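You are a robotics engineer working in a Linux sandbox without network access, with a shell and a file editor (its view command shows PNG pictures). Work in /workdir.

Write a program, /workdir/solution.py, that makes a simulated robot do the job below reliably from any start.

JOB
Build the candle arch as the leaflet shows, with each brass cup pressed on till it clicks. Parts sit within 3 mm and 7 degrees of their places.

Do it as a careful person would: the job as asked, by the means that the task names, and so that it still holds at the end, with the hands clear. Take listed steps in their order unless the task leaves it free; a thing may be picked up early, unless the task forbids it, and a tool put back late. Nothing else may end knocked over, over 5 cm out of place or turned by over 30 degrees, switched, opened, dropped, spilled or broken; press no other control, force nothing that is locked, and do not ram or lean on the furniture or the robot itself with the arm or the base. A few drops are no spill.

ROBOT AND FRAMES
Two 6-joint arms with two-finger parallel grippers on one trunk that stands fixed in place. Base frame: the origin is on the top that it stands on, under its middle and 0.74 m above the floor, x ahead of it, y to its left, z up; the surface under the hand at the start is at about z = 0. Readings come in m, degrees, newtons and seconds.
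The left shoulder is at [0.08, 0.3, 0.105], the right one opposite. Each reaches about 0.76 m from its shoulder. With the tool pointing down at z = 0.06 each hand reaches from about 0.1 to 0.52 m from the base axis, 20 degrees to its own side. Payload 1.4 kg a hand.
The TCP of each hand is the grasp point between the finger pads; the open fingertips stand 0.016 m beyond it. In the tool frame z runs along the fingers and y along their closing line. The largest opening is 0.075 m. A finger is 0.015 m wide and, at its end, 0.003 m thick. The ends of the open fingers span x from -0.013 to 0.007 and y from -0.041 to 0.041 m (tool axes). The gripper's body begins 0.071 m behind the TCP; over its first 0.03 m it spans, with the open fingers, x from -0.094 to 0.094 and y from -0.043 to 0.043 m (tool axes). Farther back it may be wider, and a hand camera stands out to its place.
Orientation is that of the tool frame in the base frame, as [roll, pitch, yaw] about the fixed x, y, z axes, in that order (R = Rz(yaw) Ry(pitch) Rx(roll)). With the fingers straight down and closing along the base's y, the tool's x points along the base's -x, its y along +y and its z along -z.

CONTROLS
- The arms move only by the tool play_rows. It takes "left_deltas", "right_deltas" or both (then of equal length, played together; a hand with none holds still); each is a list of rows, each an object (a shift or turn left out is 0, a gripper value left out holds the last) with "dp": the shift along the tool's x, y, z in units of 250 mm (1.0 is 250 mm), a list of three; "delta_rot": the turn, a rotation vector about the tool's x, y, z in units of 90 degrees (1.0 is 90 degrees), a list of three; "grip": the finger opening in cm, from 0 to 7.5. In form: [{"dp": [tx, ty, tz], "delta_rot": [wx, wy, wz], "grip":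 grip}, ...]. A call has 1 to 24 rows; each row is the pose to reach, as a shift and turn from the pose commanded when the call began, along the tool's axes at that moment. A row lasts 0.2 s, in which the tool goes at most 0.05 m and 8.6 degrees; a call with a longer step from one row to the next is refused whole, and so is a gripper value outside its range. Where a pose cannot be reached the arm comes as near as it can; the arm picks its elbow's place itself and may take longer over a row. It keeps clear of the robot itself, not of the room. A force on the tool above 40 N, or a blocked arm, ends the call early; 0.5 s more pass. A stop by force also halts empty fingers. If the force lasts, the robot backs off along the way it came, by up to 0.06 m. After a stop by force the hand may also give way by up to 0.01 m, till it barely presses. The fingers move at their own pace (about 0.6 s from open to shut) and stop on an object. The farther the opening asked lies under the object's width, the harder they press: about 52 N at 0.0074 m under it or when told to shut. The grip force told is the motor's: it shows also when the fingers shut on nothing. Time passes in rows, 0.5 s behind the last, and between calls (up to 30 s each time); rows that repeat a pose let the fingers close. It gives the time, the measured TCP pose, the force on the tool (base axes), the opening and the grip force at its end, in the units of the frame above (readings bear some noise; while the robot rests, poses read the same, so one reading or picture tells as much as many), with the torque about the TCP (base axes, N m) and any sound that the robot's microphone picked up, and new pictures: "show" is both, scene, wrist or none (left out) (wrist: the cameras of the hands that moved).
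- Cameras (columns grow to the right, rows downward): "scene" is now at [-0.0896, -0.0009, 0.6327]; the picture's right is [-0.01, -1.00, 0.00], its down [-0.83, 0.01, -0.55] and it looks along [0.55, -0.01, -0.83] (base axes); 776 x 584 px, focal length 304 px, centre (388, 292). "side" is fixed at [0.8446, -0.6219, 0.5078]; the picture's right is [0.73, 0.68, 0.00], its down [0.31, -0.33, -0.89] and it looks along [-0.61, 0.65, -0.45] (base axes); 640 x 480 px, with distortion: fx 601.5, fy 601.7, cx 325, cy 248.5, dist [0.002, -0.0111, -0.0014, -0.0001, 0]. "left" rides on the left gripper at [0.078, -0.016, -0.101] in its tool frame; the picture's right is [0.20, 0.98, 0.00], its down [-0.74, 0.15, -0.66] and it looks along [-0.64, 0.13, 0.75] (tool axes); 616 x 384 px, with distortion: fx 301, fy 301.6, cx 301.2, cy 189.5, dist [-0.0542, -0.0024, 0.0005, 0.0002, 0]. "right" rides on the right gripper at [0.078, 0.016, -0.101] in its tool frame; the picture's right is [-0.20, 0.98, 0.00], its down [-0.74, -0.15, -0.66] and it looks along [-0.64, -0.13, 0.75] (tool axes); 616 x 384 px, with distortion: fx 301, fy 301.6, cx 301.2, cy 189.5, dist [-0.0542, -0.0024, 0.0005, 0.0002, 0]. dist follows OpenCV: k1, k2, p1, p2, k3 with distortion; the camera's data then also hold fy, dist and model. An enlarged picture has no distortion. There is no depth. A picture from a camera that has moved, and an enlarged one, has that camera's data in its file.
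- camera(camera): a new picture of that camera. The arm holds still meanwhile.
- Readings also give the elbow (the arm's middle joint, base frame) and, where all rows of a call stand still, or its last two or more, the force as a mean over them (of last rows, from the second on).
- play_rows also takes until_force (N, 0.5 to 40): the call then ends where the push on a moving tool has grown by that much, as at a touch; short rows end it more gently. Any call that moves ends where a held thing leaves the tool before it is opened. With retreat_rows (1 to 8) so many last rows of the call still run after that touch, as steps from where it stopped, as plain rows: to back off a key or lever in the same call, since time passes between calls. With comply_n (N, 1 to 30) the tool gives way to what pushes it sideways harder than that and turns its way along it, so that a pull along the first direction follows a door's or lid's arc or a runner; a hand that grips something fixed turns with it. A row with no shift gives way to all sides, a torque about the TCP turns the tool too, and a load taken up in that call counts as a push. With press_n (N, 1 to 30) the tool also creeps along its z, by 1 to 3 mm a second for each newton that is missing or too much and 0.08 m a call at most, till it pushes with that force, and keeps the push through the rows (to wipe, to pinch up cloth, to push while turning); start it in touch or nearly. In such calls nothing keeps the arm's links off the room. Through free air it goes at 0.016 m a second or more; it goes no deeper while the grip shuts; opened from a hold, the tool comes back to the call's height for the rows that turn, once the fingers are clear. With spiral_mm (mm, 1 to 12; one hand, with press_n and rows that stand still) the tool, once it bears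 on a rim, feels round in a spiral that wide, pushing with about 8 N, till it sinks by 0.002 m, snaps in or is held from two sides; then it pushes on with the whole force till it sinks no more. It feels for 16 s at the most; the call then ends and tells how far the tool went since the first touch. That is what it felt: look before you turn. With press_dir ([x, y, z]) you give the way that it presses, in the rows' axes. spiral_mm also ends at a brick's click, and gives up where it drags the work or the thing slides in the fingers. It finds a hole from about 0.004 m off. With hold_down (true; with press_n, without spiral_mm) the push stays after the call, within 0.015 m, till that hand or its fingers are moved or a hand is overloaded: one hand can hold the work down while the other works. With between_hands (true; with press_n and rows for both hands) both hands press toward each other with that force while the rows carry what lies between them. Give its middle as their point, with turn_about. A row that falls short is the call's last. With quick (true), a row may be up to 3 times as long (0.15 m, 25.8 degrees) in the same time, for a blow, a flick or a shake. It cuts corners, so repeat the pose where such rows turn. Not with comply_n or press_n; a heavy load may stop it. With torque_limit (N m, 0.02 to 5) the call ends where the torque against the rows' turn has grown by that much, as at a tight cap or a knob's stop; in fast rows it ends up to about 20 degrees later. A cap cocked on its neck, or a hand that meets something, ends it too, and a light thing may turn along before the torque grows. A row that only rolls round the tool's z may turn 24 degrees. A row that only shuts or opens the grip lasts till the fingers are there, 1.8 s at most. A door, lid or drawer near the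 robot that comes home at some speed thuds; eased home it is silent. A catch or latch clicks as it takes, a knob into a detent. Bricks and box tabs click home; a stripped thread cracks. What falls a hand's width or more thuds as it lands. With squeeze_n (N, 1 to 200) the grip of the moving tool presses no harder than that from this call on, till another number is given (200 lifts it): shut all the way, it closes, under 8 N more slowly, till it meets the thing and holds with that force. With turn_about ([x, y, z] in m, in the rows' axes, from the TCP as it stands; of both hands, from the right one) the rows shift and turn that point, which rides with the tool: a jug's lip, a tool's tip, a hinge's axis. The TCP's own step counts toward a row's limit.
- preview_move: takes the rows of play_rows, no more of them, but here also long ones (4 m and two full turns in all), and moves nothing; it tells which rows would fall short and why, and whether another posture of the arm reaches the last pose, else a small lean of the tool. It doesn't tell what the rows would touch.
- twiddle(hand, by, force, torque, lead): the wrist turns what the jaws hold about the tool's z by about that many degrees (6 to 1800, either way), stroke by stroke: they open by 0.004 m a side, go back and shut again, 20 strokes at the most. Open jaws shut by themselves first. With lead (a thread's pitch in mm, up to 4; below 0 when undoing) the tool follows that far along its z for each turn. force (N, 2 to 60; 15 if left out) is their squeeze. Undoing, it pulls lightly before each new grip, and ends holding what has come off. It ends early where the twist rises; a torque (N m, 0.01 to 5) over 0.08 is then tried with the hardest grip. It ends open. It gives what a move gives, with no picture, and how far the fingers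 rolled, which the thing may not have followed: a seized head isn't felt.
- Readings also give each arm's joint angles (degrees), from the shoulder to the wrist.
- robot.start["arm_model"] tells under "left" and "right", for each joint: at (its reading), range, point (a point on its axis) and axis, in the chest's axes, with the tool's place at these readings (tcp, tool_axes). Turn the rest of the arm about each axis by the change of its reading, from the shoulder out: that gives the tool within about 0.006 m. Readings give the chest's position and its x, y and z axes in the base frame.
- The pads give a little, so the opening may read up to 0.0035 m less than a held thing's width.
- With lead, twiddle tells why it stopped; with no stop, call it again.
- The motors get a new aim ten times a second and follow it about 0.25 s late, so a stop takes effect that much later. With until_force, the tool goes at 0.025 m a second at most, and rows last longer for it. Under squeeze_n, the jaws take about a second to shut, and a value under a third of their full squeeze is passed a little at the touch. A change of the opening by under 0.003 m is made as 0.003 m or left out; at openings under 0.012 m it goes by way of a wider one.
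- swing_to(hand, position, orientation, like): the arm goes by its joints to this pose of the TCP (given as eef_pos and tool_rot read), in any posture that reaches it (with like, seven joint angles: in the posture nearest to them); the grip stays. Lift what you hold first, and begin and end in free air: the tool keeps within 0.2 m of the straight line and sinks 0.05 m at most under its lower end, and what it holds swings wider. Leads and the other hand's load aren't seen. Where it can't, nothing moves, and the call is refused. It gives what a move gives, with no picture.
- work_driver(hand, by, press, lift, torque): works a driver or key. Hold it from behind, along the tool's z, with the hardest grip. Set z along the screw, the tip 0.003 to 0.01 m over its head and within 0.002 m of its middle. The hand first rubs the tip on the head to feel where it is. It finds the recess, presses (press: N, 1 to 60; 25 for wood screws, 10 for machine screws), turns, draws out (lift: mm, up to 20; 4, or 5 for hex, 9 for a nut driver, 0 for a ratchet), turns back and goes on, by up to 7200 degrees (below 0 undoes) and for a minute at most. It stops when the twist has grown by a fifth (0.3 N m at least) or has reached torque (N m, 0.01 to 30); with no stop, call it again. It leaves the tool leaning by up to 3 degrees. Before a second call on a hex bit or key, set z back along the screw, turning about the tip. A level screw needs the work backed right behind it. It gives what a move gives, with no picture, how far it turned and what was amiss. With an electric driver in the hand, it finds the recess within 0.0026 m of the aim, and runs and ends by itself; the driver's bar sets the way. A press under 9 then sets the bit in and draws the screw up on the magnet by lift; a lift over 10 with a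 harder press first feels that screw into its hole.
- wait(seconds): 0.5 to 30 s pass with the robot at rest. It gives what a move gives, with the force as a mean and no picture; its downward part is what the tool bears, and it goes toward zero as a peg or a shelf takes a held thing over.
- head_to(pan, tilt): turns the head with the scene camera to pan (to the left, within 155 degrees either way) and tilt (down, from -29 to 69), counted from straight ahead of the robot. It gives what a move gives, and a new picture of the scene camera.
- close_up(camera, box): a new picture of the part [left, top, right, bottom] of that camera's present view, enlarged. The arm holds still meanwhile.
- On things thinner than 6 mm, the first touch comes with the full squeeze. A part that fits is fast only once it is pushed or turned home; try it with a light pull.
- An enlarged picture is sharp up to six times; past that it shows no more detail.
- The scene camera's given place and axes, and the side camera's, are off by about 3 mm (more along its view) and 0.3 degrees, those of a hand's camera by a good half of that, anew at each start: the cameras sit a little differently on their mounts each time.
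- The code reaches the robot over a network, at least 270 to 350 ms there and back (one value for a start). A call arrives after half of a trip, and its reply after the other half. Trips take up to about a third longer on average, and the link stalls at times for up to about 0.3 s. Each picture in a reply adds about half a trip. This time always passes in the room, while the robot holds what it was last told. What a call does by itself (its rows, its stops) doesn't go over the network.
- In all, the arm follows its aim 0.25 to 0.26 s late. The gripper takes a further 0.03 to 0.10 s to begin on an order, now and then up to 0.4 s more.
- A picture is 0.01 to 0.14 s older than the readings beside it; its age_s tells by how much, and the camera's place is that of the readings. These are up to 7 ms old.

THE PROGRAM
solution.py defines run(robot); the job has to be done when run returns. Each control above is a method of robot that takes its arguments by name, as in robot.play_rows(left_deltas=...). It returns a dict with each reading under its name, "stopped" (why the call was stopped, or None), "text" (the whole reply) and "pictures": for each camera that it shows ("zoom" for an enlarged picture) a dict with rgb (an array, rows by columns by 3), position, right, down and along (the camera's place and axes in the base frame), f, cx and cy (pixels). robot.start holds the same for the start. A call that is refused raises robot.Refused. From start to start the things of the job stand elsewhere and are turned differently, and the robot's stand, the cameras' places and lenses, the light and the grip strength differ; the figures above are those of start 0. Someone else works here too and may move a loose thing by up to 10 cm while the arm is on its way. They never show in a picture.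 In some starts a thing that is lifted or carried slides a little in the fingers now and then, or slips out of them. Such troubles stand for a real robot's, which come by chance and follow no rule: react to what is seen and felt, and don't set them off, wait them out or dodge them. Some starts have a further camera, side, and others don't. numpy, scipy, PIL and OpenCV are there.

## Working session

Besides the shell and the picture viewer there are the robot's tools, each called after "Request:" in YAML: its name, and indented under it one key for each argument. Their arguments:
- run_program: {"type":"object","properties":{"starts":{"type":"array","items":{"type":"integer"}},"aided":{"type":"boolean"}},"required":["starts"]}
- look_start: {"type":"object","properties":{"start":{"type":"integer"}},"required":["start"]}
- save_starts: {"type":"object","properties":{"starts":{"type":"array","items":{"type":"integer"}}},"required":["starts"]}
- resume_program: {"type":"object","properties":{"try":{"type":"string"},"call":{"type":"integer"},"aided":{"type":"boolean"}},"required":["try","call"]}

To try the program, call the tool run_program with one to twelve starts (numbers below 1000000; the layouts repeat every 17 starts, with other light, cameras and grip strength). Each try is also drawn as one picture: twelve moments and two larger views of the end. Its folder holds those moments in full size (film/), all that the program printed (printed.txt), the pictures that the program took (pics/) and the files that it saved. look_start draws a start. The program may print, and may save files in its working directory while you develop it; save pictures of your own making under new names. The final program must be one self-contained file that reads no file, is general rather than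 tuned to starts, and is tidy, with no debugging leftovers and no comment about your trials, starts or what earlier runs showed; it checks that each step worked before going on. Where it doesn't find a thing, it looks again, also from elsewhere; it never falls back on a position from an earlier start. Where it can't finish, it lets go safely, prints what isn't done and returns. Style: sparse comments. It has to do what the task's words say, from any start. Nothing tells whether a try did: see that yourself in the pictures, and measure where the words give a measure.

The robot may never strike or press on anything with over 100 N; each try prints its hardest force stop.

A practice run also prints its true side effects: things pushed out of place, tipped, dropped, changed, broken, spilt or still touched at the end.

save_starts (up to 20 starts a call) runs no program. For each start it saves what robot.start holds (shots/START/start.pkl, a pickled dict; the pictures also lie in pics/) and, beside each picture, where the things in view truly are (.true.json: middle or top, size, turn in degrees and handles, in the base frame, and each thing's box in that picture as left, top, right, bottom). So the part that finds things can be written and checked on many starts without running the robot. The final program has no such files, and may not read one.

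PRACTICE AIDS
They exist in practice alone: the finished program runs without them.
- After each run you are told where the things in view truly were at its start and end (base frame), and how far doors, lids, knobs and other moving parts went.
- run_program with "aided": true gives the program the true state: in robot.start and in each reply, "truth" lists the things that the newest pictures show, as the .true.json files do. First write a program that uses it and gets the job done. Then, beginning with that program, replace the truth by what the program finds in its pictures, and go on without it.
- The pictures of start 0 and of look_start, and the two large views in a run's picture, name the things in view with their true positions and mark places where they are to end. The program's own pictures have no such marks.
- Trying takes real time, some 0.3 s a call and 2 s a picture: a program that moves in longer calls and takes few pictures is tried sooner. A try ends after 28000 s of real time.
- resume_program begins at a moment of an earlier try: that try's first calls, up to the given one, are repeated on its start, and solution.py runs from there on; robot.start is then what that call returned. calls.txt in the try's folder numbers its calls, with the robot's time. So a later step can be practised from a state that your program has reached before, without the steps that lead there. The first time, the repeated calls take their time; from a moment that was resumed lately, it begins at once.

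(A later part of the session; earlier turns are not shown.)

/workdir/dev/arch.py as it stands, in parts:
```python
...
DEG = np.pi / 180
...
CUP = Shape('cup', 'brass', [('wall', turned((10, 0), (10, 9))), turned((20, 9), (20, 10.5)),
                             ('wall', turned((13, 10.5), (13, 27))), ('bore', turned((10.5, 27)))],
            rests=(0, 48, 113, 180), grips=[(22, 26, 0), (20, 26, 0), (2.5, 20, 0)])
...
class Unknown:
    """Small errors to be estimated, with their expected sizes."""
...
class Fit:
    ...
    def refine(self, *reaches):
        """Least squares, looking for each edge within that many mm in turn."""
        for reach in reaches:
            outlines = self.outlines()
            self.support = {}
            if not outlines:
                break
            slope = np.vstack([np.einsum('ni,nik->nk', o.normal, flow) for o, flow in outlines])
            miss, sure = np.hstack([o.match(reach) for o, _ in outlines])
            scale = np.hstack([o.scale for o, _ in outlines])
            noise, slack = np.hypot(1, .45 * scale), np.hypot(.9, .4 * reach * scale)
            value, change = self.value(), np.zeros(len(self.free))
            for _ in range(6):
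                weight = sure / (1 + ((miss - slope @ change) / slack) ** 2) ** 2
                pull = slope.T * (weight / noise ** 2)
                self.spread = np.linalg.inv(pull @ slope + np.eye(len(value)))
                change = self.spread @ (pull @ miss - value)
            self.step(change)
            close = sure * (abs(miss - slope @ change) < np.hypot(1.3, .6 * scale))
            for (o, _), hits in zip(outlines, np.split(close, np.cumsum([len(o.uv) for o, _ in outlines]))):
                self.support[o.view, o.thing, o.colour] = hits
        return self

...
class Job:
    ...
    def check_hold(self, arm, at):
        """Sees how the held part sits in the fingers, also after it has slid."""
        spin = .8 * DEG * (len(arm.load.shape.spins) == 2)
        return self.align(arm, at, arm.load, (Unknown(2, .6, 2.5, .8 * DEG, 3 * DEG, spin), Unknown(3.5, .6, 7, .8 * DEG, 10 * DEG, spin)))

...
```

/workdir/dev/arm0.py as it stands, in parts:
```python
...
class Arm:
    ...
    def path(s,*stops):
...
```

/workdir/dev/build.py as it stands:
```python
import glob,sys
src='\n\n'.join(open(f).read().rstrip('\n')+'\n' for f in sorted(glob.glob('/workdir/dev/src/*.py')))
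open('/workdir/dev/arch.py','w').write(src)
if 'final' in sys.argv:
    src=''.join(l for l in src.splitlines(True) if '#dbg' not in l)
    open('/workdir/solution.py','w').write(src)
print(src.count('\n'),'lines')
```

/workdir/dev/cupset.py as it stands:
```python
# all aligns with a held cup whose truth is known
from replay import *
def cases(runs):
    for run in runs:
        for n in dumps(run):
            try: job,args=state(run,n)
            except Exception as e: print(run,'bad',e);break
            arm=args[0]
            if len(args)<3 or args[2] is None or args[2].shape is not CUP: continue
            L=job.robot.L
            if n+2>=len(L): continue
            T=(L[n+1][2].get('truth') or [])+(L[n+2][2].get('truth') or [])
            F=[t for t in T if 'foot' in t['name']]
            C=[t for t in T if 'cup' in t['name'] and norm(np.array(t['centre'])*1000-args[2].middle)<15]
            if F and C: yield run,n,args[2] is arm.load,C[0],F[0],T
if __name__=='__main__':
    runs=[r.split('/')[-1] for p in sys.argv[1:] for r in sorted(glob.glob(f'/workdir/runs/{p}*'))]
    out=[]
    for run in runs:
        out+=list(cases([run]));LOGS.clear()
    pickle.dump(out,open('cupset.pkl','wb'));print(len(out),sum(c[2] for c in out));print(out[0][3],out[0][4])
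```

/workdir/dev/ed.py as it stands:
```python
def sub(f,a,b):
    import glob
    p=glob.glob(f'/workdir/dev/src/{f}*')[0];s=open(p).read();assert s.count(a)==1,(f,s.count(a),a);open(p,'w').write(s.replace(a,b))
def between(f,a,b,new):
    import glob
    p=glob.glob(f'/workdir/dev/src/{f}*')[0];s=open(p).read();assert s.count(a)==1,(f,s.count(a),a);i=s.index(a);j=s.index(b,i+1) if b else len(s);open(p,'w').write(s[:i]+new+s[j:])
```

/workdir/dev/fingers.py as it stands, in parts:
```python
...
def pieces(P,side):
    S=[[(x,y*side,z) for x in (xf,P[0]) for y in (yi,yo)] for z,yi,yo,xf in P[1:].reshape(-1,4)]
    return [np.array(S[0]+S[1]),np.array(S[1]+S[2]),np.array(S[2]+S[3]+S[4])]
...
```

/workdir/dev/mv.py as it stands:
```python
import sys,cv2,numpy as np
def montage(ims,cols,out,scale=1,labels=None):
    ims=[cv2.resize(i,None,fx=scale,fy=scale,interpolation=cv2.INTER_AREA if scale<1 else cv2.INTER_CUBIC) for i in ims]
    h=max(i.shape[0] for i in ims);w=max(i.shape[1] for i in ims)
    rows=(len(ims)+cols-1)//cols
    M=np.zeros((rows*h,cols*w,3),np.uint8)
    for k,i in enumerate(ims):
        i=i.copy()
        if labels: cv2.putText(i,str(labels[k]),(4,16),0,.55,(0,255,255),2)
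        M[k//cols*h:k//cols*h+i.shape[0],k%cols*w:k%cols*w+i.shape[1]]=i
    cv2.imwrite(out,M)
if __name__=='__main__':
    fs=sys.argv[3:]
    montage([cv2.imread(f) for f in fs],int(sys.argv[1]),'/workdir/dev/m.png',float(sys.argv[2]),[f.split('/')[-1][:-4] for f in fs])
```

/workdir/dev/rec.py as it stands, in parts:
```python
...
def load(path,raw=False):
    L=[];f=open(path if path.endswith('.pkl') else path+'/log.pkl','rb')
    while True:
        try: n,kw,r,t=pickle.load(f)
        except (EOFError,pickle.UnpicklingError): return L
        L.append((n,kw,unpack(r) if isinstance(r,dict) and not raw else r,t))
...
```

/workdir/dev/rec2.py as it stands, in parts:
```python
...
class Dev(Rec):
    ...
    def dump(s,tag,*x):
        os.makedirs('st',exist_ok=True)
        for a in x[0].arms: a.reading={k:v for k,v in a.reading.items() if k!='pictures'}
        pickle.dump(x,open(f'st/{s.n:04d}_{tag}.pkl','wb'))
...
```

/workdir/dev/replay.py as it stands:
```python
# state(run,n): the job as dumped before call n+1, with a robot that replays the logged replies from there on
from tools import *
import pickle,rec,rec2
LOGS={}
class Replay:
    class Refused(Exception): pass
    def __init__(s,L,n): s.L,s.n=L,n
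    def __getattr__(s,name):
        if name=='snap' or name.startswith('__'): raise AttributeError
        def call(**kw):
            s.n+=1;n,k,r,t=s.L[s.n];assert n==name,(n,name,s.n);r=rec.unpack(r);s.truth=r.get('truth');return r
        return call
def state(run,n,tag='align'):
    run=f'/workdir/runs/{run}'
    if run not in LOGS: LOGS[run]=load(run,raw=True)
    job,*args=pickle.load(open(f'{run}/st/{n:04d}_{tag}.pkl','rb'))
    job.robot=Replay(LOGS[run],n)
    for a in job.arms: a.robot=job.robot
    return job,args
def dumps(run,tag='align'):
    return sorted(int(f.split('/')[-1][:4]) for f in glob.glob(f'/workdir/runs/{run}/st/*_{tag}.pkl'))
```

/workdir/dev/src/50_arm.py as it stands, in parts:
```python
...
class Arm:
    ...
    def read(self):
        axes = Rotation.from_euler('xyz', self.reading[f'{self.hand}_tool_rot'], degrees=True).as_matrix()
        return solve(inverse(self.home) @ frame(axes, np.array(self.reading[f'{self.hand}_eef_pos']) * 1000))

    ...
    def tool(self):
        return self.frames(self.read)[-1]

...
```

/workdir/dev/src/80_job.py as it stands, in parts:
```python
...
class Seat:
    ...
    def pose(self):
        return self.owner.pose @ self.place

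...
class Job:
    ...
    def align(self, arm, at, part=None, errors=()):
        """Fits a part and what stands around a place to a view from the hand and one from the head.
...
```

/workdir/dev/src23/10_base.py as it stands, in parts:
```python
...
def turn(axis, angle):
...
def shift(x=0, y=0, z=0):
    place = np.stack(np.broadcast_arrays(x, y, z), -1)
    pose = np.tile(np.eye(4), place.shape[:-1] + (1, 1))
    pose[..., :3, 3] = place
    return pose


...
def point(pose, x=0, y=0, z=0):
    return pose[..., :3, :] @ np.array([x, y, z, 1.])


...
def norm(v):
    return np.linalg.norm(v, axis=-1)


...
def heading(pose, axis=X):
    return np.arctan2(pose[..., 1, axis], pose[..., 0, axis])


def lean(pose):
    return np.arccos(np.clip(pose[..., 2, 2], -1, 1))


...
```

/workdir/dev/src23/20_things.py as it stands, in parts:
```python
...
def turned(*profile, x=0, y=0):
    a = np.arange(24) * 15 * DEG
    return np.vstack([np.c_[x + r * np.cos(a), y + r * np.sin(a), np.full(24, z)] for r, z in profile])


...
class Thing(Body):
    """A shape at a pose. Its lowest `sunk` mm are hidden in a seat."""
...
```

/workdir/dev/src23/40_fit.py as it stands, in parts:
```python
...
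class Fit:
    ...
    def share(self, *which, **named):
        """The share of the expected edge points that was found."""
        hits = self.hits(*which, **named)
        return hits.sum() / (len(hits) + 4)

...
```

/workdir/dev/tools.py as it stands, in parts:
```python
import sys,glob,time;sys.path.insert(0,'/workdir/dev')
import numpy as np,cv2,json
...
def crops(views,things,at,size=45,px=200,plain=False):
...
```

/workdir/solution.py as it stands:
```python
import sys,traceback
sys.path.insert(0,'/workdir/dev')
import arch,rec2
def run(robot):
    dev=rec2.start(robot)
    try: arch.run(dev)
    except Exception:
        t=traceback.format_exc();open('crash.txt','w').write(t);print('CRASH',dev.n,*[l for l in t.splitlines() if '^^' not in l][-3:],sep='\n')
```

```bash
cd /workdir/dev; export OMP_NUM_THREADS=1 OPENBLAS_NUM_THREADS=1; python3 - <<'E'
s=open('cupset.py').read()
s=s.replace("norm(np.array(t['centre'])*1000-args[2].middle)<15","norm(np.array(t['centre'])*1000-(point(arm.tool@arm.in_hand,z=13.5) if args[2] is arm.load else args[2].middle))<15")
open('cupset.py','w').write(s)
E
python3 cupset.py 032 035 | head -1
cat > cupcrop.py <<'E'
from replay import *
A.print=lambda *a:None
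S=[c for c in pickle.load(open('cupset.pkl','rb')) if c[2] and c[3]['tilt']<=1]
print(len(S));out=[]
for run,n,held,C,F,T in S[::2][:12]:
    job,args=state(run,n);arm=args[0]
    fit=job.align(*args);cup=arm.load
    # upright pose at the fitted middle
    up=Thing(CUP,shift(*(cup.middle-(0,0,13.5))))
    ims=crops(fit.views,[up],cup.middle,size=26,px=300)
    cv2.putText(ims[0],f'{run[-3:]} {n} e{lean(cup.pose)/DEG:.0f}',(3,16),0,.55,(255,255,255),2);out+=ims
    if len(LOGS)>2: LOGS.clear()
while len(out)%6: out.append(0*out[0])
cv2.imwrite('m.png',np.vstack([np.hstack(out[k:k+6]) for k in range(0,len(out),6)]))
E
python3 cupcrop.py
```

```text
102 54
24
```

View /workdir/dev/m.png

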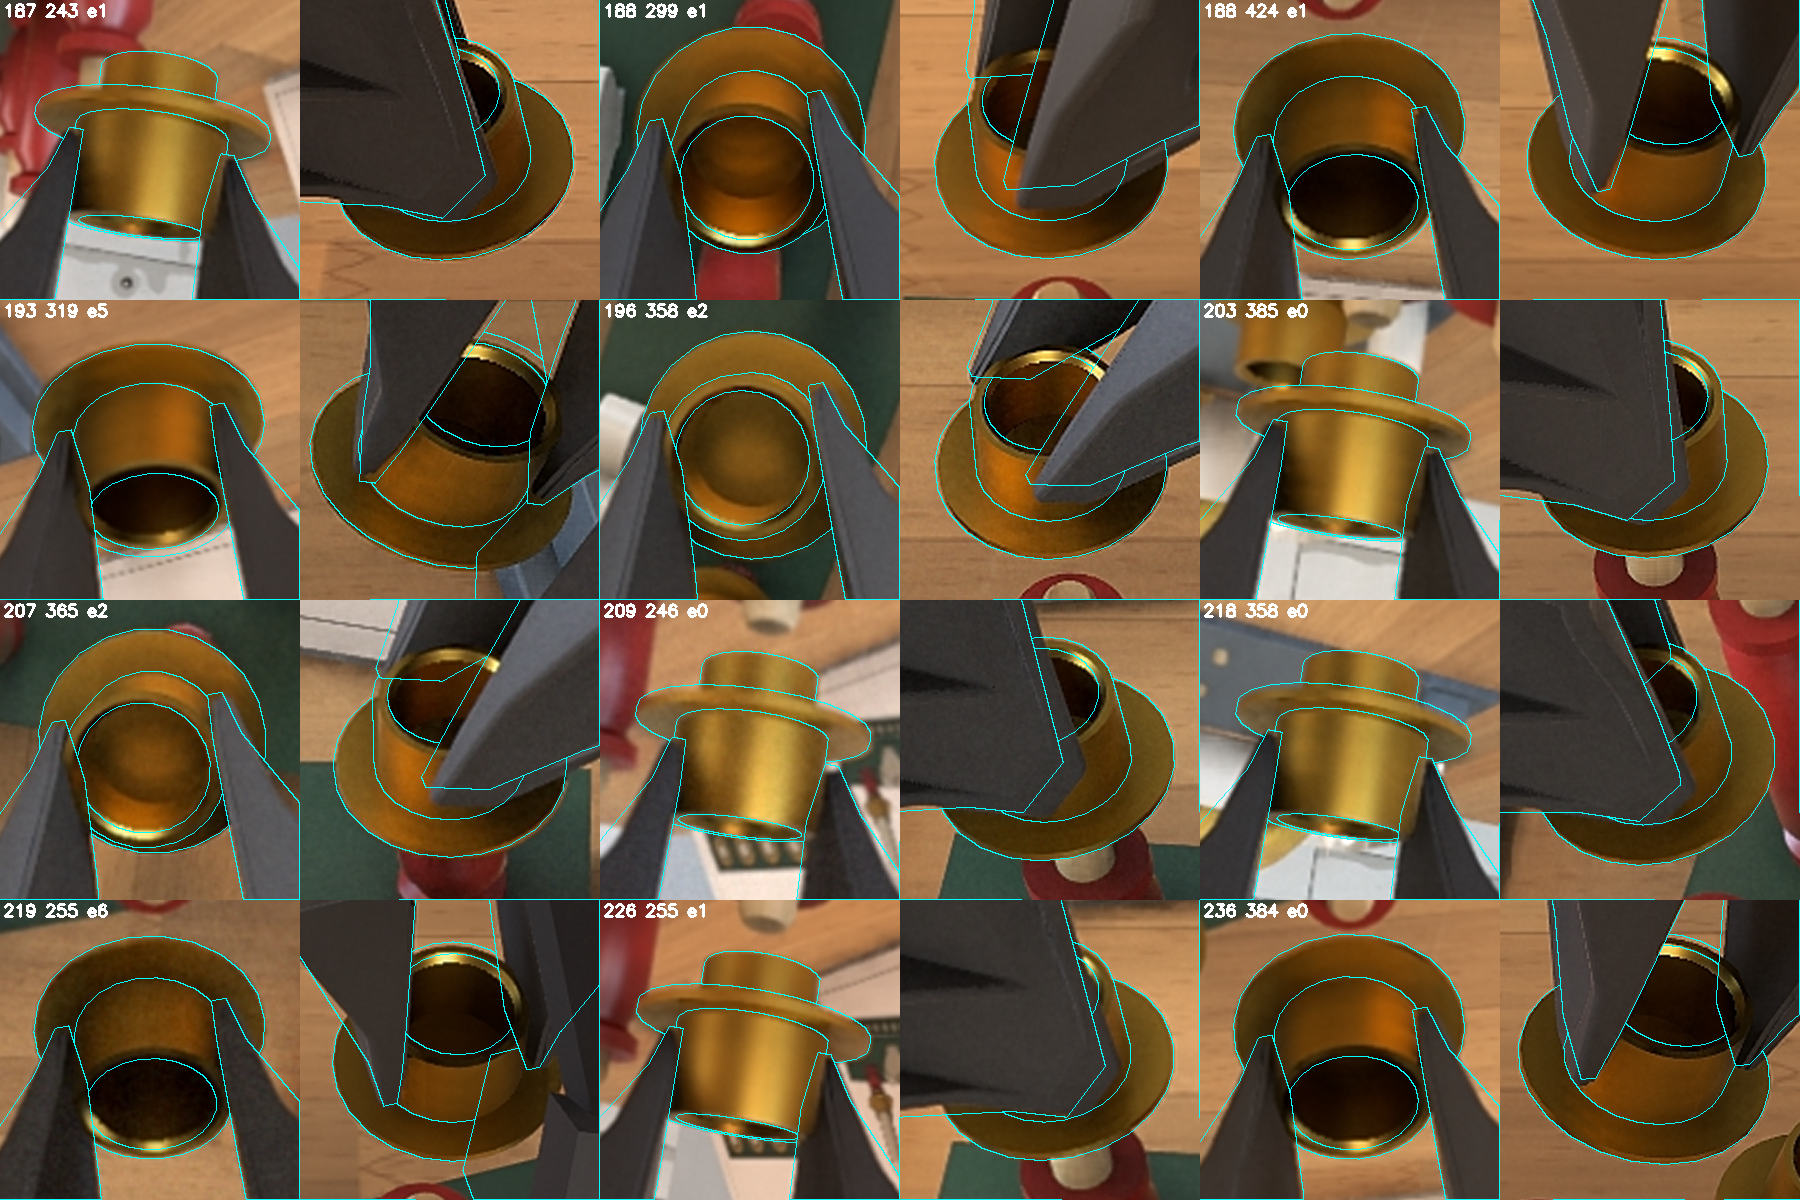

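```bash
cd /workdir/dev; export OMP_NUM_THREADS=1 OPENBLAS_NUM_THREADS=1; cat > cupbench.py <<'E'
from replay import *
import os
A.print=lambda *a:None
if not os.path.exists('cupcache.pkl'):
    out=[]
    for run,n,held,C,F,T in pickle.load(open('cupset.pkl','rb')):
        job,args=state(run,n);L=job.robot.L
        out.append((run,n,held,C,F,{k:L[k] for k in (n+1,n+2)}))
        if len(LOGS)>1: LOGS.clear()
    pickle.dump(out,open('cupcache.pkl','wb'))
S=pickle.load(open('cupcache.pkl','rb'))
def model(wall,bore):
    CUP.pieces[2]=('wall',turned(*wall));del CUP.pieces[3:]
    if bore: CUP.pieces.append(('bore',turned(bore)))
def bench(name,tip=3,which=lambda held,C:held and C['tilt']<=2,verbose=False):
    R=[]
    for run,n,held,C,F,L in S:
        if not which(held,C): continue
        job,*args=pickle.load(open(f'/workdir/runs/{run}/st/{n:04d}_align.pkl','rb'));job.robot=Replay(L,n)
        for a in job.arms: a.robot=job.robot
        arm,_,cup,(near,far)=args
        if held: near.sigma[4]=tip*DEG
        fit=job.align(*args)
        true=np.array(C['centre'])*1000-np.array(F['centre'])*1000+point(job.foot.pose,z=14)
        ax=turn(Z,heading(arm.tool,Y)-np.pi/2)[:3,:3]
        up=cup.pose[:3,2]@ax/DEG
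        R.append(np.r_[(cup.middle-true)@ax,up[:2],(point(cup.pose)-true+(0,0,13.5))@ax,fit.share(cup)])
        if verbose: print(run,n,C['tilt'],R[-1].round(1))
    R=np.array(R);print(name,len(R),'mean',R.mean(0).round(2),'rms',np.sqrt((R**2).mean(0))[:8].round(2),'max base',norm(R[:,5:7]).max().round(1),flush=True)
    return R
W0=[(13,10.5),(13,27)];W1=[(13,10.5),(13,25.8),(12.6,26.6),(11.8,27)]
V={'old':(W0,(10.5,27)),'lip':(W1,(10.5,27)),'lip26':(W1,(10.5,26)),'lip25.3':(W1,(10.5,25.3)),'nobore':(W1,None),'lip26r11':(W1,(11,26))}
if __name__=='__main__':
    for k in sys.argv[1:]:
        k,tip=k.split(':');model(*V[k]);bench(k+':'+tip,float(tip))
E
time python3 cupbench.py old:3; (python3 cupbench.py lip:3 lip26:3 lip25.3:3 & python3 cupbench.py nobore:3 lip26r11:3 old:1; wait)
```

```text
old:3 35 mean [-0.11 -0.15  0.7  -1.46  0.01  0.23 -0.16  0.71  0.65] rms [0.64 0.53 0.94 2.54 0.53 0.73 0.55 0.95] max base 2.3
nobore:3 35 mean [-0.08 -0.13  0.74  0.66 -0.01 -0.24 -0.12  0.75  0.7 ] rms [0.58 0.47 0.88 1.06 0.61 0.58 0.49 0.88] max base 1.5
lip:3 35 mean [-0.14 -0.11  0.8  -1.03  0.    0.1  -0.11  0.8   0.65] rms [0.65 0.49 0.98 1.89 0.54 0.58 0.51 0.98] max base 1.5
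lip26:3 35 mean [-0.09 -0.15  0.75 -0.54  0.    0.04 -0.15  0.76  0.65] rms [0.6  0.48 0.9  2.08 0.58 0.58 0.5  0.91] max base 1.8
lip26r11:3 35 mean [-0.08 -0.15  0.86 -0.31  0.02 -0.   -0.16  0.87  0.66] rms [0.6  0.48 1.04 1.99 0.54 0.62 0.51 1.05] max base 1.4
lip25.3:3 35 mean [-0.08 -0.16  0.72 -0.09  0.01 -0.06 -0.16  0.73  0.65] rms [0.62 0.48 0.88 1.73 0.55 0.62 0.5  0.89] max base 1.7
old:1 35 mean [-0.14 -0.14  0.64 -0.5   0.   -0.02 -0.14  0.64  0.64] rms [0.67 0.53 0.9  0.87 0.53 0.6  0.55 0.9 ] max base 2.0
real	0m22.293s
user	0m20.386s
sys	0m0.761s
```

```bash
cd /workdir/dev; export OMP_NUM_THREADS=1 OPENBLAS_NUM_THREADS=1; cat >> cupbench.py <<'E'
E
python3 - <<'E'
s=open('cupbench.py').read()
s=s.replace("'lip26r11':(W1,(11,26))}","'lip26r11':(W1,(11,26)),'lip24.5':(W1,(10.5,24.5)),'lip25r11':(W1,(11,25.2))}")
open('cupbench.py','w').write(s)
E
(python3 cupbench.py lip25.3:1.5 lip25.3:1 lip24.5:3 lip25r11:3 & python3 cupbench.py nobore:1.5 nobore:1 lip24.5:1.5 lip25r11:1.5; wait)
cat > cb2.py <<'E'
from cupbench import *
k=sys.argv[1];model(*V[k])
R=bench(k+' tilted',float(sys.argv[2]),lambda held,C:held and C['tilt']>2);print([C['tilt'] for _,_,h,C,_,_ in S if h and C['tilt']>2]);print(norm(R[:,3:5]).round().astype(int).tolist())
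bench(k+' rest',3,lambda held,C:not held and C['tilt']<=1)
E
(python3 cb2.py old 3; python3 cb2.py lip25.3 1.5 ) & python3 cb2.py nobore 1.5; wait
```

```text
nobore:1.5 35 mean [-0.08 -0.13  0.76  0.41 -0.02 -0.17 -0.12  0.76  0.7 ] rms [0.57 0.47 0.89 0.81 0.61 0.54 0.49 0.89] max base 1.3
lip25.3:1.5 35 mean [-0.08 -0.15  0.7   0.23 -0.03 -0.14 -0.14  0.7   0.65] rms [0.59 0.48 0.83 0.82 0.56 0.55 0.5  0.83] max base 1.4
nobore:1 35 mean [-0.07 -0.13  0.77  0.21 -0.02 -0.12 -0.12  0.77  0.7 ] rms [0.58 0.47 0.9  0.64 0.62 0.54 0.49 0.9 ] max base 1.3
lip25.3:1 35 mean [-0.08 -0.15  0.7   0.1  -0.03 -0.1  -0.14  0.71  0.65] rms [0.58 0.48 0.83 0.66 0.55 0.54 0.5  0.84] max base 1.3
lip24.5:1.5 35 mean [-0.08 -0.15  0.86  0.18  0.02 -0.13 -0.16  0.86  0.66] rms [0.57 0.45 0.96 0.95 0.59 0.56 0.46 0.96] max base 1.6
lip24.5:3 35 mean [-0.08 -0.16  0.86  0.07  0.03 -0.09 -0.17  0.86  0.66] rms [0.58 0.46 0.99 1.52 0.57 0.55 0.46 0.99] max base 1.4
lip25r11:1.5 35 mean [-0.06 -0.12  0.65  0.04  0.01 -0.07 -0.13  0.65  0.66] rms [0.56 0.49 0.81 1.07 0.55 0.52 0.51 0.81] max base 1.3
lip25r11:3 35 mean [-0.08 -0.12  0.69  0.06 -0.   -0.09 -0.12  0.69  0.66] rms [0.61 0.5  0.86 1.51 0.55 0.66 0.52 0.86] max base 2.4
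nobore tilted 19 mean [ 0.05 -0.01  1.14  0.95 -0.05 -0.17  0.    1.15  0.74] rms [0.52 0.46 1.3  1.32 0.58 0.53 0.47 1.31] max base 1.3
old tilted 19 mean [-0.   -0.02  1.22 -0.71  0.1   0.16 -0.04  1.23  0.66] rms [0.66 0.48 1.71 2.09 0.59 0.89 0.49 1.71] max base 2.1
[3, 3, 5, 5, 3, 4, 8, 9, 10, 7, 3, 4, 5, 7, 7, 3, 4, 4, 6]
[2, 2, 1, 1, 1, 2, 0, 1, 0, 1, 2, 2, 1, 1, 1, 1, 2, 1, 2]
nobore rest 44 mean [ 0.33  0.07  0.15 -0.13 -0.04  0.36  0.08  0.15  0.68] rms [1.1  0.71 0.51 0.44 0.35 1.11 0.72 0.51] max base 4.5
[3, 3, 5, 5, 3, 4, 8, 9, 10, 7, 3, 4, 5, 7, 7, 3, 4, 4, 6]
[1, 1, 1, 1, 1, 3, 2, 1, 6, 2, 1, 1, 2, 1, 0, 4, 0, 2, 1]
old rest 44 mean [ 0.17 -0.01 -0.06 -1.42  0.1   0.5  -0.03 -0.05  0.64] rms [1.09 0.69 0.32 1.63 1.11 1.18 0.76 0.32] max base 4.6
lip25.3 tilted 19 mean [ 0.    0.    1.1   0.82  0.05 -0.19 -0.01  1.11  0.7 ] rms [0.82 0.51 1.43 1.22 0.57 0.8  0.52 1.43] max base 3.1
[3, 3, 5, 5, 3, 4, 8, 9, 10, 7, 3, 4, 5, 7, 7, 3, 4, 4, 6]
[1, 2, 2, 2, 0, 2, 0, 1, 1, 1, 1, 2, 1, 1, 1, 0, 1, 1, 2]
lip25.3 rest 44 mean [ 0.27 -0.    0.11 -0.36  0.12  0.36 -0.03  0.12  0.67] rms [1.04 0.68 0.32 0.56 0.35 1.06 0.71 0.32] max base 4.4
```

```bash
cd /workdir/dev; export OMP_NUM_THREADS=1 OPENBLAS_NUM_THREADS=1; cat > cb2.py <<'E'
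from cupbench import *
for k in sys.argv[1:]:
    k,tip=k.split(':');model(*V[k])
    R=bench(k+':'+tip,float(tip),lambda held,C:held);t=np.array([C['tilt'] for _,_,h,C,_,_ in S if h]);e=norm(R[:,3:5])
    print('  ',[(int(a),int(round(b))) for a,b in zip(t,e) if a>3],'rms',np.sqrt(((e-t)**2)[t>3].mean()).round(2),np.sqrt(((e-t)**2)[t<=3].mean()).round(2))
E
(python3 cb2.py nobore:3 nobore:10 old:10 ) & python3 cb2.py lip25.3:3 lip25.3:10 lip25r11:10; wait
```

```text
nobore:3 54 mean [-0.08 -0.08  0.88  1.32 -0.03 -0.39 -0.07  0.88  0.72] rms [0.54 0.47 1.02 1.86 0.6  0.67 0.49 1.03] max base 1.6
lip25.3:3 54 mean [-0.07 -0.1   0.82  0.64  0.   -0.22 -0.1   0.83  0.67] rms [0.59 0.48 0.98 2.1  0.57 0.73 0.51 0.99] max base 2.3
   [(5, 3), (5, 3), (4, 2), (8, 2), (9, 4), (10, 3), (7, 0), (4, 3), (5, 1), (7, 3), (7, 4), (4, 3), (4, 2), (6, 4)] rms 3.88 0.68
nobore:10 54 mean [-0.12 -0.07  0.85  1.95 -0.04 -0.58 -0.06  0.87  0.72] rms [0.55 0.47 0.97 2.8  0.6  0.93 0.49 0.99] max base 2.7
   [(5, 5), (5, 5), (4, 2), (8, 1), (9, 3), (10, 3), (7, 1), (4, 2), (5, 0), (7, 2), (7, 3), (4, 2), (4, 1), (6, 3)] rms 4.23 1.38
lip25.3:10 54 mean [-0.09 -0.1   0.83  0.62  0.   -0.24 -0.1   0.84  0.68] rms [0.6  0.49 0.99 2.63 0.57 0.88 0.51 1.01] max base 2.7
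   [(5, 4), (5, 4), (4, 2), (8, 6), (9, 7), (10, 7), (7, 3), (4, 4), (5, 3), (7, 5), (7, 6), (4, 3), (4, 3), (6, 5)] rms 1.88 0.71
old:10 54 mean [-0.03 -0.12  0.95 -2.23  0.06  0.49 -0.13  0.98  0.66] rms [0.65 0.52 1.33 3.87 0.55 1.12 0.54 1.35] max base 2.8
   [(5, 1), (5, 1), (4, 4), (8, 2), (9, 2), (10, 9), (7, 2), (4, 1), (5, 2), (7, 1), (7, 0), (4, 0), (4, 4), (6, 4)] rms 4.35 3.59
   [(5, 6), (5, 6), (4, 2), (8, 2), (9, 4), (10, 4), (7, 1), (4, 2), (5, 1), (7, 3), (7, 4), (4, 2), (4, 2), (6, 5)] rms 3.71 1.73
lip25r11:10 54 mean [-0.16 -0.07  0.91  1.13 -0.03 -0.43 -0.07  0.93  0.67] rms [0.73 0.5  1.13 2.57 0.59 1.02 0.52 1.15] max base 3.8
   [(5, 5), (5, 7), (4, 3), (8, 4), (9, 5), (10, 6), (7, 1), (4, 3), (5, 2), (7, 5), (7, 5), (4, 2), (4, 3), (6, 5)] rms 2.87 1.26
```

```bash
cd /workdir/dev; export OMP_NUM_THREADS=1 OPENBLAS_NUM_THREADS=1; cat t_find.py | head -50; cp arch.py arch_final1.py; python3 - <<'E'
from ed import *
sub('20',"('wall', turned((13, 10.5), (13, 27))), ('bore', turned((10.5, 27)))],","('wall', turned((13, 10.5), (13, 25.8), (12.6, 26.6), (11.8, 27))), ('bore', turned((10.5, 25.3)))],")
sub('40',"""            noise, slack = np.hypot(1, .45 * scale), np.hypot(.9, .4 * reach * scale)
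""","""            # The shiny lip of a bore tells only roughly where it lies.
            blur = np.hstack([np.full(len(o.uv), 6 if o.colour == 'bore' else 1) for o, _ in outlines])
            noise, slack = blur * np.hypot(1, .45 * scale), np.hypot(.9, .4 * reach * scale)
""")
sub('80',"Unknown(2, .6, 2.5, .8 * DEG, 3 * DEG, spin)","Unknown(2, .6, 2.5, .8 * DEG, 2 * DEG, spin)")
E
python3 build.py; (python3 cb2.py lip25.3:2 ) & python3 cb2.py lip25.3:10; wait
```

```text
# first survey pass on the logged pictures of any run, compared with the truth
from tools import *
import builtins,rec,pickle
class Done(Exception): pass
class Fake:
    def camera(s,camera): return {'pictures':{camera:s.p}}
def head(run,count=75):
    L=[];f=open(f'/workdir/runs/{run}/log.pkl','rb')
    try:
        while len(L)<count: L.append(pickle.load(f))
    except Exception: pass
    return L
def check(run,verbose=False):
    L=head(run);R=Fake();R.start=rec.unpack(L[0][2]);job=Job(R);S=[];H={'left':[],'right':[]};used=[]
    A.print=(lambda *a:builtins.print(*a) if str(a[0]).strip().startswith(('BEST','filled','fit')) else 0) if verbose else (lambda *a:None)
    for n,k,r,t in L[1:]:
        if not isinstance(r,dict): continue
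        if len(H['right'])>=7 and len(H['left'])>=7: break
        r=rec.unpack(r);used.append((n,k,r,t))
        if 'left_eef_pos' in r:
            for a in job.arms: a.reading=r
        for c,p in r['pictures'].items():
            if (c=='scene' or k.get('camera')=='scene') and t in('','scene','tile') and not H['left']: S.append(job.head_view(p))
            elif n=='camera' and c in H and ('view' in t or not t) and len(H[c])<7: R.p=p;H[c].append(job.arms[c=='right'].look())
    def scan():
        job.scene=S[0];job.world.find_fixtures(S[0],S[1:]);return S[1:]
    def hand_views(arm,*a):
        v,H[arm.hand]=H[arm.hand],[];return v
    def search(views,sure):
        t=time.process_time();job.views=views+[job.scene];job.doubt=job.find(job.views);job.t=time.process_time()-t;raise Done
    job.scan,job.hand_views,job.search=scan,hand_views,search
    try: job.survey()
    except Done: pass
    T=[t for t in truths(used) if NAMES.get(t['name']) in KIT];out=[]
    tall=[p for p in job.world.parts if p.shape is TALL][0];C=[np.array(t['centre'])*1000 for t in T if 'tall' in t['name']];off=tall.middle-C[0] if C else 0
    for t in T:
        if t['name'] in('arch candle','wooden star','wooden heart'): continue
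        c=np.array(t['centre'])*1000+off;P=[p for p in job.world.parts if p.shape is NAMES[t['name']]]
        p=min(P,key=lambda p:norm(p.middle-c)) if P else None
        if not p or norm(p.middle-c)>4 or abs(lean(p.pose)/DEG-t['tilt'])>6: out.append((t['name'],c.round().tolist(),t['tilt'],p and (p.middle.round().tolist(),round(lean(p.pose)/DEG))))
    print(run,'L',int(run.split('start')[1])%17,'cpu',round(job.t),'missing',[s.name for s in job.world.missing()],'doubt',len(job.doubt),'tilts',[round(lean(p.pose)/DEG) for p in job.loose() if lean(p.pose)>.15],len(T),'BAD' if out else 'ok',out,flush=True)
    return job
if __name__=='__main__':
    for run in sys.argv[1:]:
        if run!='v': check(run,'v' in sys.argv)
1738 lines
lip25.3:2 54 mean [-0.05 -0.08  0.88  0.88 -0.03 -0.26 -0.07  0.88  0.66] rms [0.55 0.47 1.03 1.33 0.6  0.57 0.48 1.04] max base 1.4
   [(5, 3), (5, 2), (4, 2), (8, 0), (9, 2), (10, 1), (7, 1), (4, 3), (5, 0), (7, 2), (7, 2), (4, 2), (4, 2), (6, 3)] rms 4.98 0.75
lip25.3:10 54 mean [-0.12 -0.06  0.86  1.91 -0.04 -0.57 -0.05  0.87  0.66] rms [0.56 0.47 0.98 2.78 0.6  0.92 0.49 1.  ] max base 2.7
   [(5, 4), (5, 4), (4, 2), (8, 6), (9, 7), (10, 7), (7, 2), (4, 4), (5, 3), (7, 5), (7, 6), (4, 3), (4, 3), (6, 5)] rms 1.97 0.69
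```

```bash
cd /workdir/dev; export OMP_NUM_THREADS=1 OPENBLAS_NUM_THREADS=1; python3 - <<'E'
from ed import *
sub('80',"Unknown(2, .6, 2.5, .8 * DEG, 2 * DEG, spin)","Unknown(2, .6, 2.5, .8 * DEG, 3 * DEG, spin)")
E
python3 build.py; R=$(cd ../runs; for r in *; do [ -f $r/log.pkl ] && [ $(stat -c %s $r/log.pkl) -gt 15000000 ] && echo $r; done | grep -E "^(008|010|011|02[0-9]|032|035)"); echo $R | wc -w; echo $R | tr ' ' '\n' | timeout 560 xargs -P2 -n3 python3 t_find.py 2>&1 | cut -c1-220
```

```text
1738 lines
22
020_start120 L 1 cpu 24 missing ['cup'] doubt 1 tilts [] 15 ok []
021_start139 L 3 cpu 24 missing [] doubt 1 tilts [30] 15 ok []
020_start132 L 13 cpu 36 missing ['medium column'] doubt 4 tilts [90] 15 BAD [('medium column', [495.0, 442.0, 11.0], 90, ([326.0, 458.0, 11.0], 90))]
021_start143 L 7 cpu 30 missing ['medium column'] doubt 2 tilts [90] 15 BAD [('medium column', [283.0, 605.0, 11.0], 90, ([340.0, 330.0, 47.0], 0))]
021_start149 L 13 cpu 24 missing [] doubt 2 tilts [90, 90] 15 ok []
021_start138 L 2 cpu 27 missing ['cup'] doubt 2 tilts [91] 15 BAD [('brass candle cup', [112.0, -451.0, 14.0], 0, ([164.0, -563.0, 14.0], 0))]
021_start150 L 14 cpu 21 missing [] doubt 2 tilts [17, 90] 15 ok []
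022_start158 L 5 cpu 20 missing [] doubt 0 tilts [] 15 ok []
032_start187 L 0 cpu 19 missing [] doubt 1 tilts [55] 15 ok []
022_start153 L 0 cpu 20 missing [] doubt 1 tilts [55] 15 ok []
032_start188 L 1 cpu 22 missing [] doubt 1 tilts [45] 15 ok []
022_start157 L 4 cpu 21 missing [] doubt 0 tilts [] 15 ok []
032_start193 L 6 cpu 23 missing ['cup'] doubt 1 tilts [91] 15 ok []
032_start203 L 16 cpu 21 missing [] doubt 3 tilts [12, 28, 90] 15 ok []
032_start196 L 9 cpu 25 missing [] doubt 3 tilts [44, 26, 179] 15 ok []
035_start207 L 3 cpu 21 missing [] doubt 1 tilts [29] 15 ok []
032_start197 L 10 cpu 24 missing [] doubt 2 tilts [33, 90] 15 ok []
035_start209 L 5 cpu 23 missing [] doubt 0 tilts [] 15 ok []
035_start218 L 14 cpu 20 missing [] doubt 1 tilts [90] 15 ok []
035_start236 L 15 cpu 21 missing [] doubt 0 tilts [] 15 ok []
035_start219 L 15 cpu 26 missing ['cup'] doubt 1 tilts [13] 15 BAD [('brass candle cup', [260.0, -392.0, 22.0], 0, ([271.0, -466.0, 22.0], 1))]
035_start226 L 5 cpu 23 missing [] doubt 0 tilts [] 15 ok []
```

```bash
cd /workdir/dev; export OMP_NUM_THREADS=1 OPENBLAS_NUM_THREADS=1; grep -m2 "search:" ../runs/035_start219/dbg.txt ../runs/032_start193/dbg.txt; mkdir -p /tmp/old; cp arch_final1.py /tmp/old/arch.py; sed "s#sys.path.insert(0,'/workdir/dev')#sys.path[:0]=['/tmp/old','/workdir/dev']#" tools.py > /tmp/old/tools.py; cp t_find.py /tmp/old/; (cd /tmp/old; python3 t_find.py 020_start120 021_start138 032_start193 035_start219 020_start132 021_start143 | cut -c1-200) & python3 t_find.py v 035_start219 | grep -E "cup|filled" | cut -c1-160 | tail -50; wait
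```

```text
../runs/035_start219/dbg.txt:c38 search: missing [] looks at []
../runs/035_start219/dbg.txt:c562 search: missing [] looks at []
../runs/032_start193/dbg.txt:c38 search: missing [] looks at [[471.0, 300.0, 10.0]]
../runs/032_start193/dbg.txt:c45 search: missing [] looks at []
    fit cup [ 340.7 -548.3   22.3] 31 -47 0.38 0.38 1.0
    fit cup [ 339.7 -546.2   25.5] 33 -47 0.4 0.4 0
    fit cup [ 342.2 -546.4   25.1] 113 87 0.34 0.34 0
    fit cup [ 340.  -545.3   25.6] 48 -55 0.37 0.37 0
    fit cup [ 341.6 -549.4   21.2] 180 -93 0.46 0.46 0
    fit cup [ 340.4 -543.4   21.4] 0 126 0.31 0.31 0
    fit cup [ 342.9 -550.    15.6] 180 126 0.6 0.6 4.5
    fit cup [ 343.  -550.    15.5] 180 71 0.59 0.59 4.6
    fit cup [ 337.9 -548.5   24.9] 34 -43 0.36 0.36 0
    fit cup [ 342.7 -550.1   16.2] 178 -98 0.6 0.6 4.2
    fit cup [ 342.9 -550.5   17.2] 173 -80 0.58 0.58 4.2
    fit cup [ 342.9 -550.    15.6] 180 -172 0.6 0.6 4.5
    fit cup [ 345.7 -553.4   10.7] 121 -102 0.37 0.37 13.3
    fit cup [ 341.2 -548.5   23.2] 147 123 0.48 0.48 1.2
    fit cup [ 343.6 -550.1   18. ] 123 -18 0.47 0.47 6.2
    fit cup [ 343.  -550.7   19.5] 164 -71 0.5 0.5 3.2
    fit cup [ 340.6 -546.3   25.6] 54 -76 0.38 0.38 0
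    fit cup [ 342.9 -549.1   21. ] 165 37 0.47 0.47 1.6
    fit cup [ 339.7 -548.6   25. ] 76 -21 0.35 0.35 1.9
    fit cup [ 341.6 -548.1   22.1] 135 121 0.4 0.4 2.6
    fit cup [ 344.2 -550.4   18.2] 131 -20 0.44 0.44 6.3
    fit cup [ 342.8 -550.1   15.9] 179 -121 0.59 0.59 4.4
    fit cup [ 343.2 -550.2   18.6] 17 -2 0.57 0.57 3.7
    fit cup [ 341.1 -548.3   23.8] 116 36 0.32 0.32 0
    fit cup [ 343.6 -550.3   18.2] 24 67 0.45 0.45 4.7
    fit cup [ 341.6 -547.6   23.7] 150 96 0.44 0.44 0.4
    fit cup [ 342.9 -550.    15.7] 179 -163 0.61 0.61 4.5
   BEST cup [ 341.6 -549.4   21.2] 180 [(np.float64(0.46), np.float64(55.5), 180), (np.float64(0.48), np.float64(44.5), 147), (np.float64(0.44), np.float64(40.3
   filled 0.39 6 [ 345. -557.   10.]
    fit cup [ 156.  -456.8   11.1] 12 -118 0.5 0.5 2.7
    fit cup [ 156.9 -455.4   15.9] 87 67 0.33 0.33 2.8
    fit cup [ 157.4 -454.7   18.2] 112 74 0.3 0.3 0
    fit cup [ 156.  -457.1   13.5] 0 -27 0.71 0.71 0
    fit cup [ 155.3 -456.1   13.3] 180 -49 0.38 0.38 0
    fit cup [ 154.2 -450.4   17. ] 48 -69 0.33 0.33 0
   BEST cup [ 156.  -457.1   13.5] 0 [(np.float64(0.71), np.float64(145.2), 0), (np.float64(0.5), np.float64(32.1), 12), (np.float64(0.38), np.float64(24.7), 18
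   filled 0.32 6 [ 170. -452.   10.]
    fit cup [ 260.8 -392.4   25.6] 113 106 0.35 0.35 0
    fit cup [ 259.2 -390.4   23.5] 29 -54 0.47 0.47 0
    fit cup [ 255.6 -390.9   24.7] 89 28 0.32 0.32 1.9
    fit cup [ 257.3 -387.    26.3] 48 -70 0.3 0.3 0
    fit cup [ 260.7 -392.6   21.3] 180 -164 0.37 0.37 0
    fit cup [ 261.4 -393.4   21.8] 0 -145 0.75 0.75 0
   BEST cup [ 261.4 -393.4   21.8] 0 [(np.float64(0.75), np.float64(111.3), 0), (np.float64(0.47), np.float64(31.2), 29), (np.float64(0.37), np.float64(18.4), 1
   filled 0.12 6 [ 240. -354.   60.]
   filled 0.67 6 [394.  94.  22.]
   filled 0.8 6 [422. 234.  60.]
   filled 0.4 6 [464. 269.  40.]
   filled 0.43 6 [226. 255.  22.]
035_start219 L 15 cpu 29 missing ['cup'] doubt 1 tilts [180] 15 BAD [('brass candle cup', [259.0, -392.0, 22.0], 0, ([271.0, -466.0, 22.0], 0))]
020_start120 L 1 cpu 21 missing [] doubt 1 tilts [43] 15 ok []
021_start138 L 2 cpu 20 missing [] doubt 1 tilts [91] 15 ok []
032_start193 L 6 cpu 19 missing [] doubt 1 tilts [91] 15 ok []
035_start219 L 15 cpu 21 missing [] doubt 0 tilts [] 15 ok []
020_start132 L 13 cpu 32 missing ['medium column'] doubt 4 tilts [90] 15 BAD [('medium column', [495.0, 442.0, 11.0], 90, ([326.0, 458.0, 11.0], 90))]
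021_start143 L 7 cpu 22 missing ['medium column'] doubt 2 tilts [90, 90] 15 BAD [('short column', [409.0, 510.0, 35.0], 0, ([405.0, 450.0, 35.0], 1)), ('medium column', [283.0, 605.0, 11.0], 90, ([340
```

```bash
cd /workdir/dev; export OMP_NUM_THREADS=1 OPENBLAS_NUM_THREADS=1; python3 - <<'E'
s=open('cupbench.py').read()
s=s.replace("'lip24.5':","'w26.5':([(13,10.5),(13,26.5)],(10.5,26.5)),'w26':([(13,10.5),(13,26)],(10.5,26)),'w26.3b':([(13,10.5),(13,26.3)],(10.5,25.5)),'lip24.5':")
open('cupbench.py','w').write(s)
E
(python3 cb2.py old:3 old:10 w26.3b:3 w26.3b:10) & python3 cb2.py w26.5:3 w26.5:10 w26:3 w26:10; wait
```

```text
w26.5:3 54 mean [-0.05 -0.1   0.71  1.48 -0.07 -0.4  -0.08  0.72  0.64] rms [0.53 0.48 0.86 2.11 0.59 0.68 0.49 0.87] max base 1.6
old:3 54 mean [ 0.01 -0.15  0.55  1.63 -0.1  -0.38 -0.13  0.56  0.62] rms [0.55 0.49 0.83 2.27 0.58 0.66 0.49 0.83] max base 1.8
   [(5, 4), (5, 4), (4, 2), (8, 3), (9, 5), (10, 3), (7, 1), (4, 3), (5, 2), (7, 4), (7, 4), (4, 3), (4, 3), (6, 4)] rms 3.4 0.66
w26.5:10 54 mean [-0.11 -0.09  0.71  2.15 -0.08 -0.62 -0.07  0.73  0.63] rms [0.54 0.48 0.83 3.14 0.58 0.98 0.49 0.86] max base 3.0
   [(5, 5), (5, 4), (4, 2), (8, 2), (9, 5), (10, 1), (7, 1), (4, 3), (5, 2), (7, 4), (7, 4), (4, 3), (4, 4), (6, 5)] rms 3.83 0.77
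old:10 54 mean [-0.08 -0.11  0.51  2.85 -0.1  -0.75 -0.09  0.54  0.61] rms [0.54 0.47 0.69 4.02 0.57 1.16 0.49 0.72] max base 3.5
   [(5, 6), (5, 6), (4, 2), (8, 9), (9, 11), (10, 11), (7, 0), (4, 4), (5, 5), (7, 7), (7, 8), (4, 3), (4, 5), (6, 7)] rms 2.1 1.4
w26.3b:3 54 mean [-0.08 -0.11  0.85  1.22 -0.06 -0.37 -0.1   0.86  0.66] rms [0.54 0.49 0.98 1.93 0.59 0.69 0.5  0.99] max base 1.7
   [(5, 5), (5, 5), (4, 2), (8, 7), (9, 9), (10, 9), (7, 1), (4, 4), (5, 4), (7, 6), (7, 7), (4, 3), (4, 4), (6, 6)] rms 1.89 0.76
w26:3 54 mean [-0.1  -0.07  0.94  1.14 -0.02 -0.37 -0.06  0.94  0.63] rms [0.55 0.47 1.08 1.79 0.6  0.66 0.48 1.09] max base 1.7
   [(5, 4), (5, 3), (4, 2), (8, 3), (9, 5), (10, 4), (7, 1), (4, 3), (5, 1), (7, 3), (7, 4), (4, 3), (4, 3), (6, 4)] rms 3.6 0.67
w26.3b:10 54 mean [-0.12 -0.1   0.84  1.85 -0.07 -0.56 -0.09  0.86  0.66] rms [0.55 0.48 0.94 2.89 0.59 0.96 0.49 0.96] max base 2.9
   [(5, 4), (5, 4), (4, 2), (8, 7), (9, 8), (10, 8), (7, 3), (4, 4), (5, 3), (7, 6), (7, 6), (4, 3), (4, 3), (6, 5)] rms 1.63 0.69
   [(5, 3), (5, 3), (4, 2), (8, 2), (9, 4), (10, 3), (7, 0), (4, 3), (5, 1), (7, 3), (7, 3), (4, 3), (4, 2), (6, 3)] rms 4.01 0.82
w26:10 54 mean [-0.15 -0.06  0.93  1.71 -0.02 -0.55 -0.05  0.94  0.63] rms [0.56 0.47 1.06 2.64 0.6  0.9  0.49 1.08] max base 2.7
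   [(5, 4), (5, 4), (4, 2), (8, 5), (9, 7), (10, 7), (7, 3), (4, 4), (5, 2), (7, 5), (7, 6), (4, 3), (4, 2), (6, 4)] rms 2.1 0.87
```

```bash
cd /workdir/dev; export OMP_NUM_THREADS=1 OPENBLAS_NUM_THREADS=1; python3 - <<'E'
from ed import *
sub('20',"('wall', turned((13, 10.5), (13, 25.8), (12.6, 26.6), (11.8, 27))), ('bore', turned((10.5, 25.3)))],","('wall', turned((13, 10.5), (13, 26.5))), ('bore', turned((10.5, 26.5)))],")
E
python3 build.py; R=$(cd ../runs; for r in *; do [ -f $r/log.pkl ] && [ $(stat -c %s $r/log.pkl) -gt 15000000 ] && echo $r; done | grep -E "^(02[0-9]|032|035)"); echo $R | tr ' ' '\n' | timeout 560 xargs -P2 -n3 python3 t_find.py 2>&1 | cut -c1-170
```

```text
1738 lines
020_start120 L 1 cpu 19 missing [] doubt 1 tilts [44] 15 ok []
021_start139 L 3 cpu 20 missing [] doubt 1 tilts [28] 15 ok []
021_start143 L 7 cpu 18 missing [] doubt 1 tilts [90] 15 ok []
020_start132 L 13 cpu 32 missing ['medium column'] doubt 4 tilts [90] 15 BAD [('medium column', [495.0, 442.0, 11.0], 90, ([326.0, 458.0, 11.0], 90))]
021_start149 L 13 cpu 26 missing [] doubt 3 tilts [90, 90] 15 ok []
021_start138 L 2 cpu 19 missing [] doubt 1 tilts [91] 15 ok []
021_start150 L 14 cpu 19 missing [] doubt 1 tilts [90] 15 ok []
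022_start158 L 5 cpu 18 missing [] doubt 0 tilts [] 15 ok []
022_start153 L 0 cpu 17 missing [] doubt 1 tilts [55] 15 ok []
032_start187 L 0 cpu 18 missing [] doubt 1 tilts [55] 15 ok []
022_start157 L 4 cpu 20 missing [] doubt 0 tilts [] 15 ok []
032_start188 L 1 cpu 20 missing [] doubt 1 tilts [48] 15 ok []
032_start193 L 6 cpu 19 missing [] doubt 1 tilts [91] 15 ok []
032_start203 L 16 cpu 21 missing [] doubt 2 tilts [29, 90] 15 ok []
032_start196 L 9 cpu 17 missing [] doubt 2 tilts [43, 17] 15 BAD [('brass candle cup', [166.0, -216.0, 16.0], 25, ([168.0, -217.0, 17.0], 17))]
035_start207 L 3 cpu 20 missing [] doubt 1 tilts [28] 15 ok []
032_start197 L 10 cpu 24 missing [] doubt 2 tilts [33, 90] 15 ok []
035_start209 L 5 cpu 20 missing [] doubt 0 tilts [] 15 ok []
035_start218 L 14 cpu 18 missing [] doubt 1 tilts [90] 15 ok []
035_start236 L 15 cpu 18 missing [] doubt 0 tilts [] 15 ok []
035_start219 L 15 cpu 21 missing [] doubt 0 tilts [] 15 ok []
035_start226 L 5 cpu 20 missing [] doubt 0 tilts [] 15 ok []
```

```bash
cd /workdir; sed -n 305,336p runs/033_start218/calls.txt | awk '{printf "%s:%s:%s ",$1,$2,substr($4,1,5)}'; echo; ls runs/033_start218/pics | grep png | awk -F_ '$1>335 && $1<385' | tr '\n' ' '
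```

```text
305:560.8:play_ 306:562.2:play_ 307:563.4:play_ 308:564.7:play_ 309:566.3:play_ 310:567.8:play_ 311:569.2:play_ 312:570.7:play_ 313:577.4:play_ 314:577.7:camer 315:578.2:close 316:579.8:play_ 317:580.8:play_ 318:582.9:play_ 319:584.0:play_ 320:585.0:play_ 321:586.5:play_ 322:588.8:wait 323:590.3:play_ 324:591.9:play_ 325:597.6:play_ 326:602.5:play_ 327:603.8:head_ 328:604.3:close 329:604.9:close 330:605.4:close 331:615.5:play_ 332:615.8:camer 333:620.1:play_ 334:620.4:camer 335:629.8:play_ 336:631.6:play_ 
336_zoom.png 338_left.png 339_zoom.png 353_left.png 354_zoom.png 367_scene.png 368_zoom.png 369_zoom.png 370_zoom.png 372_right.png 374_right.png 380_left.png 381_zoom.png 
```

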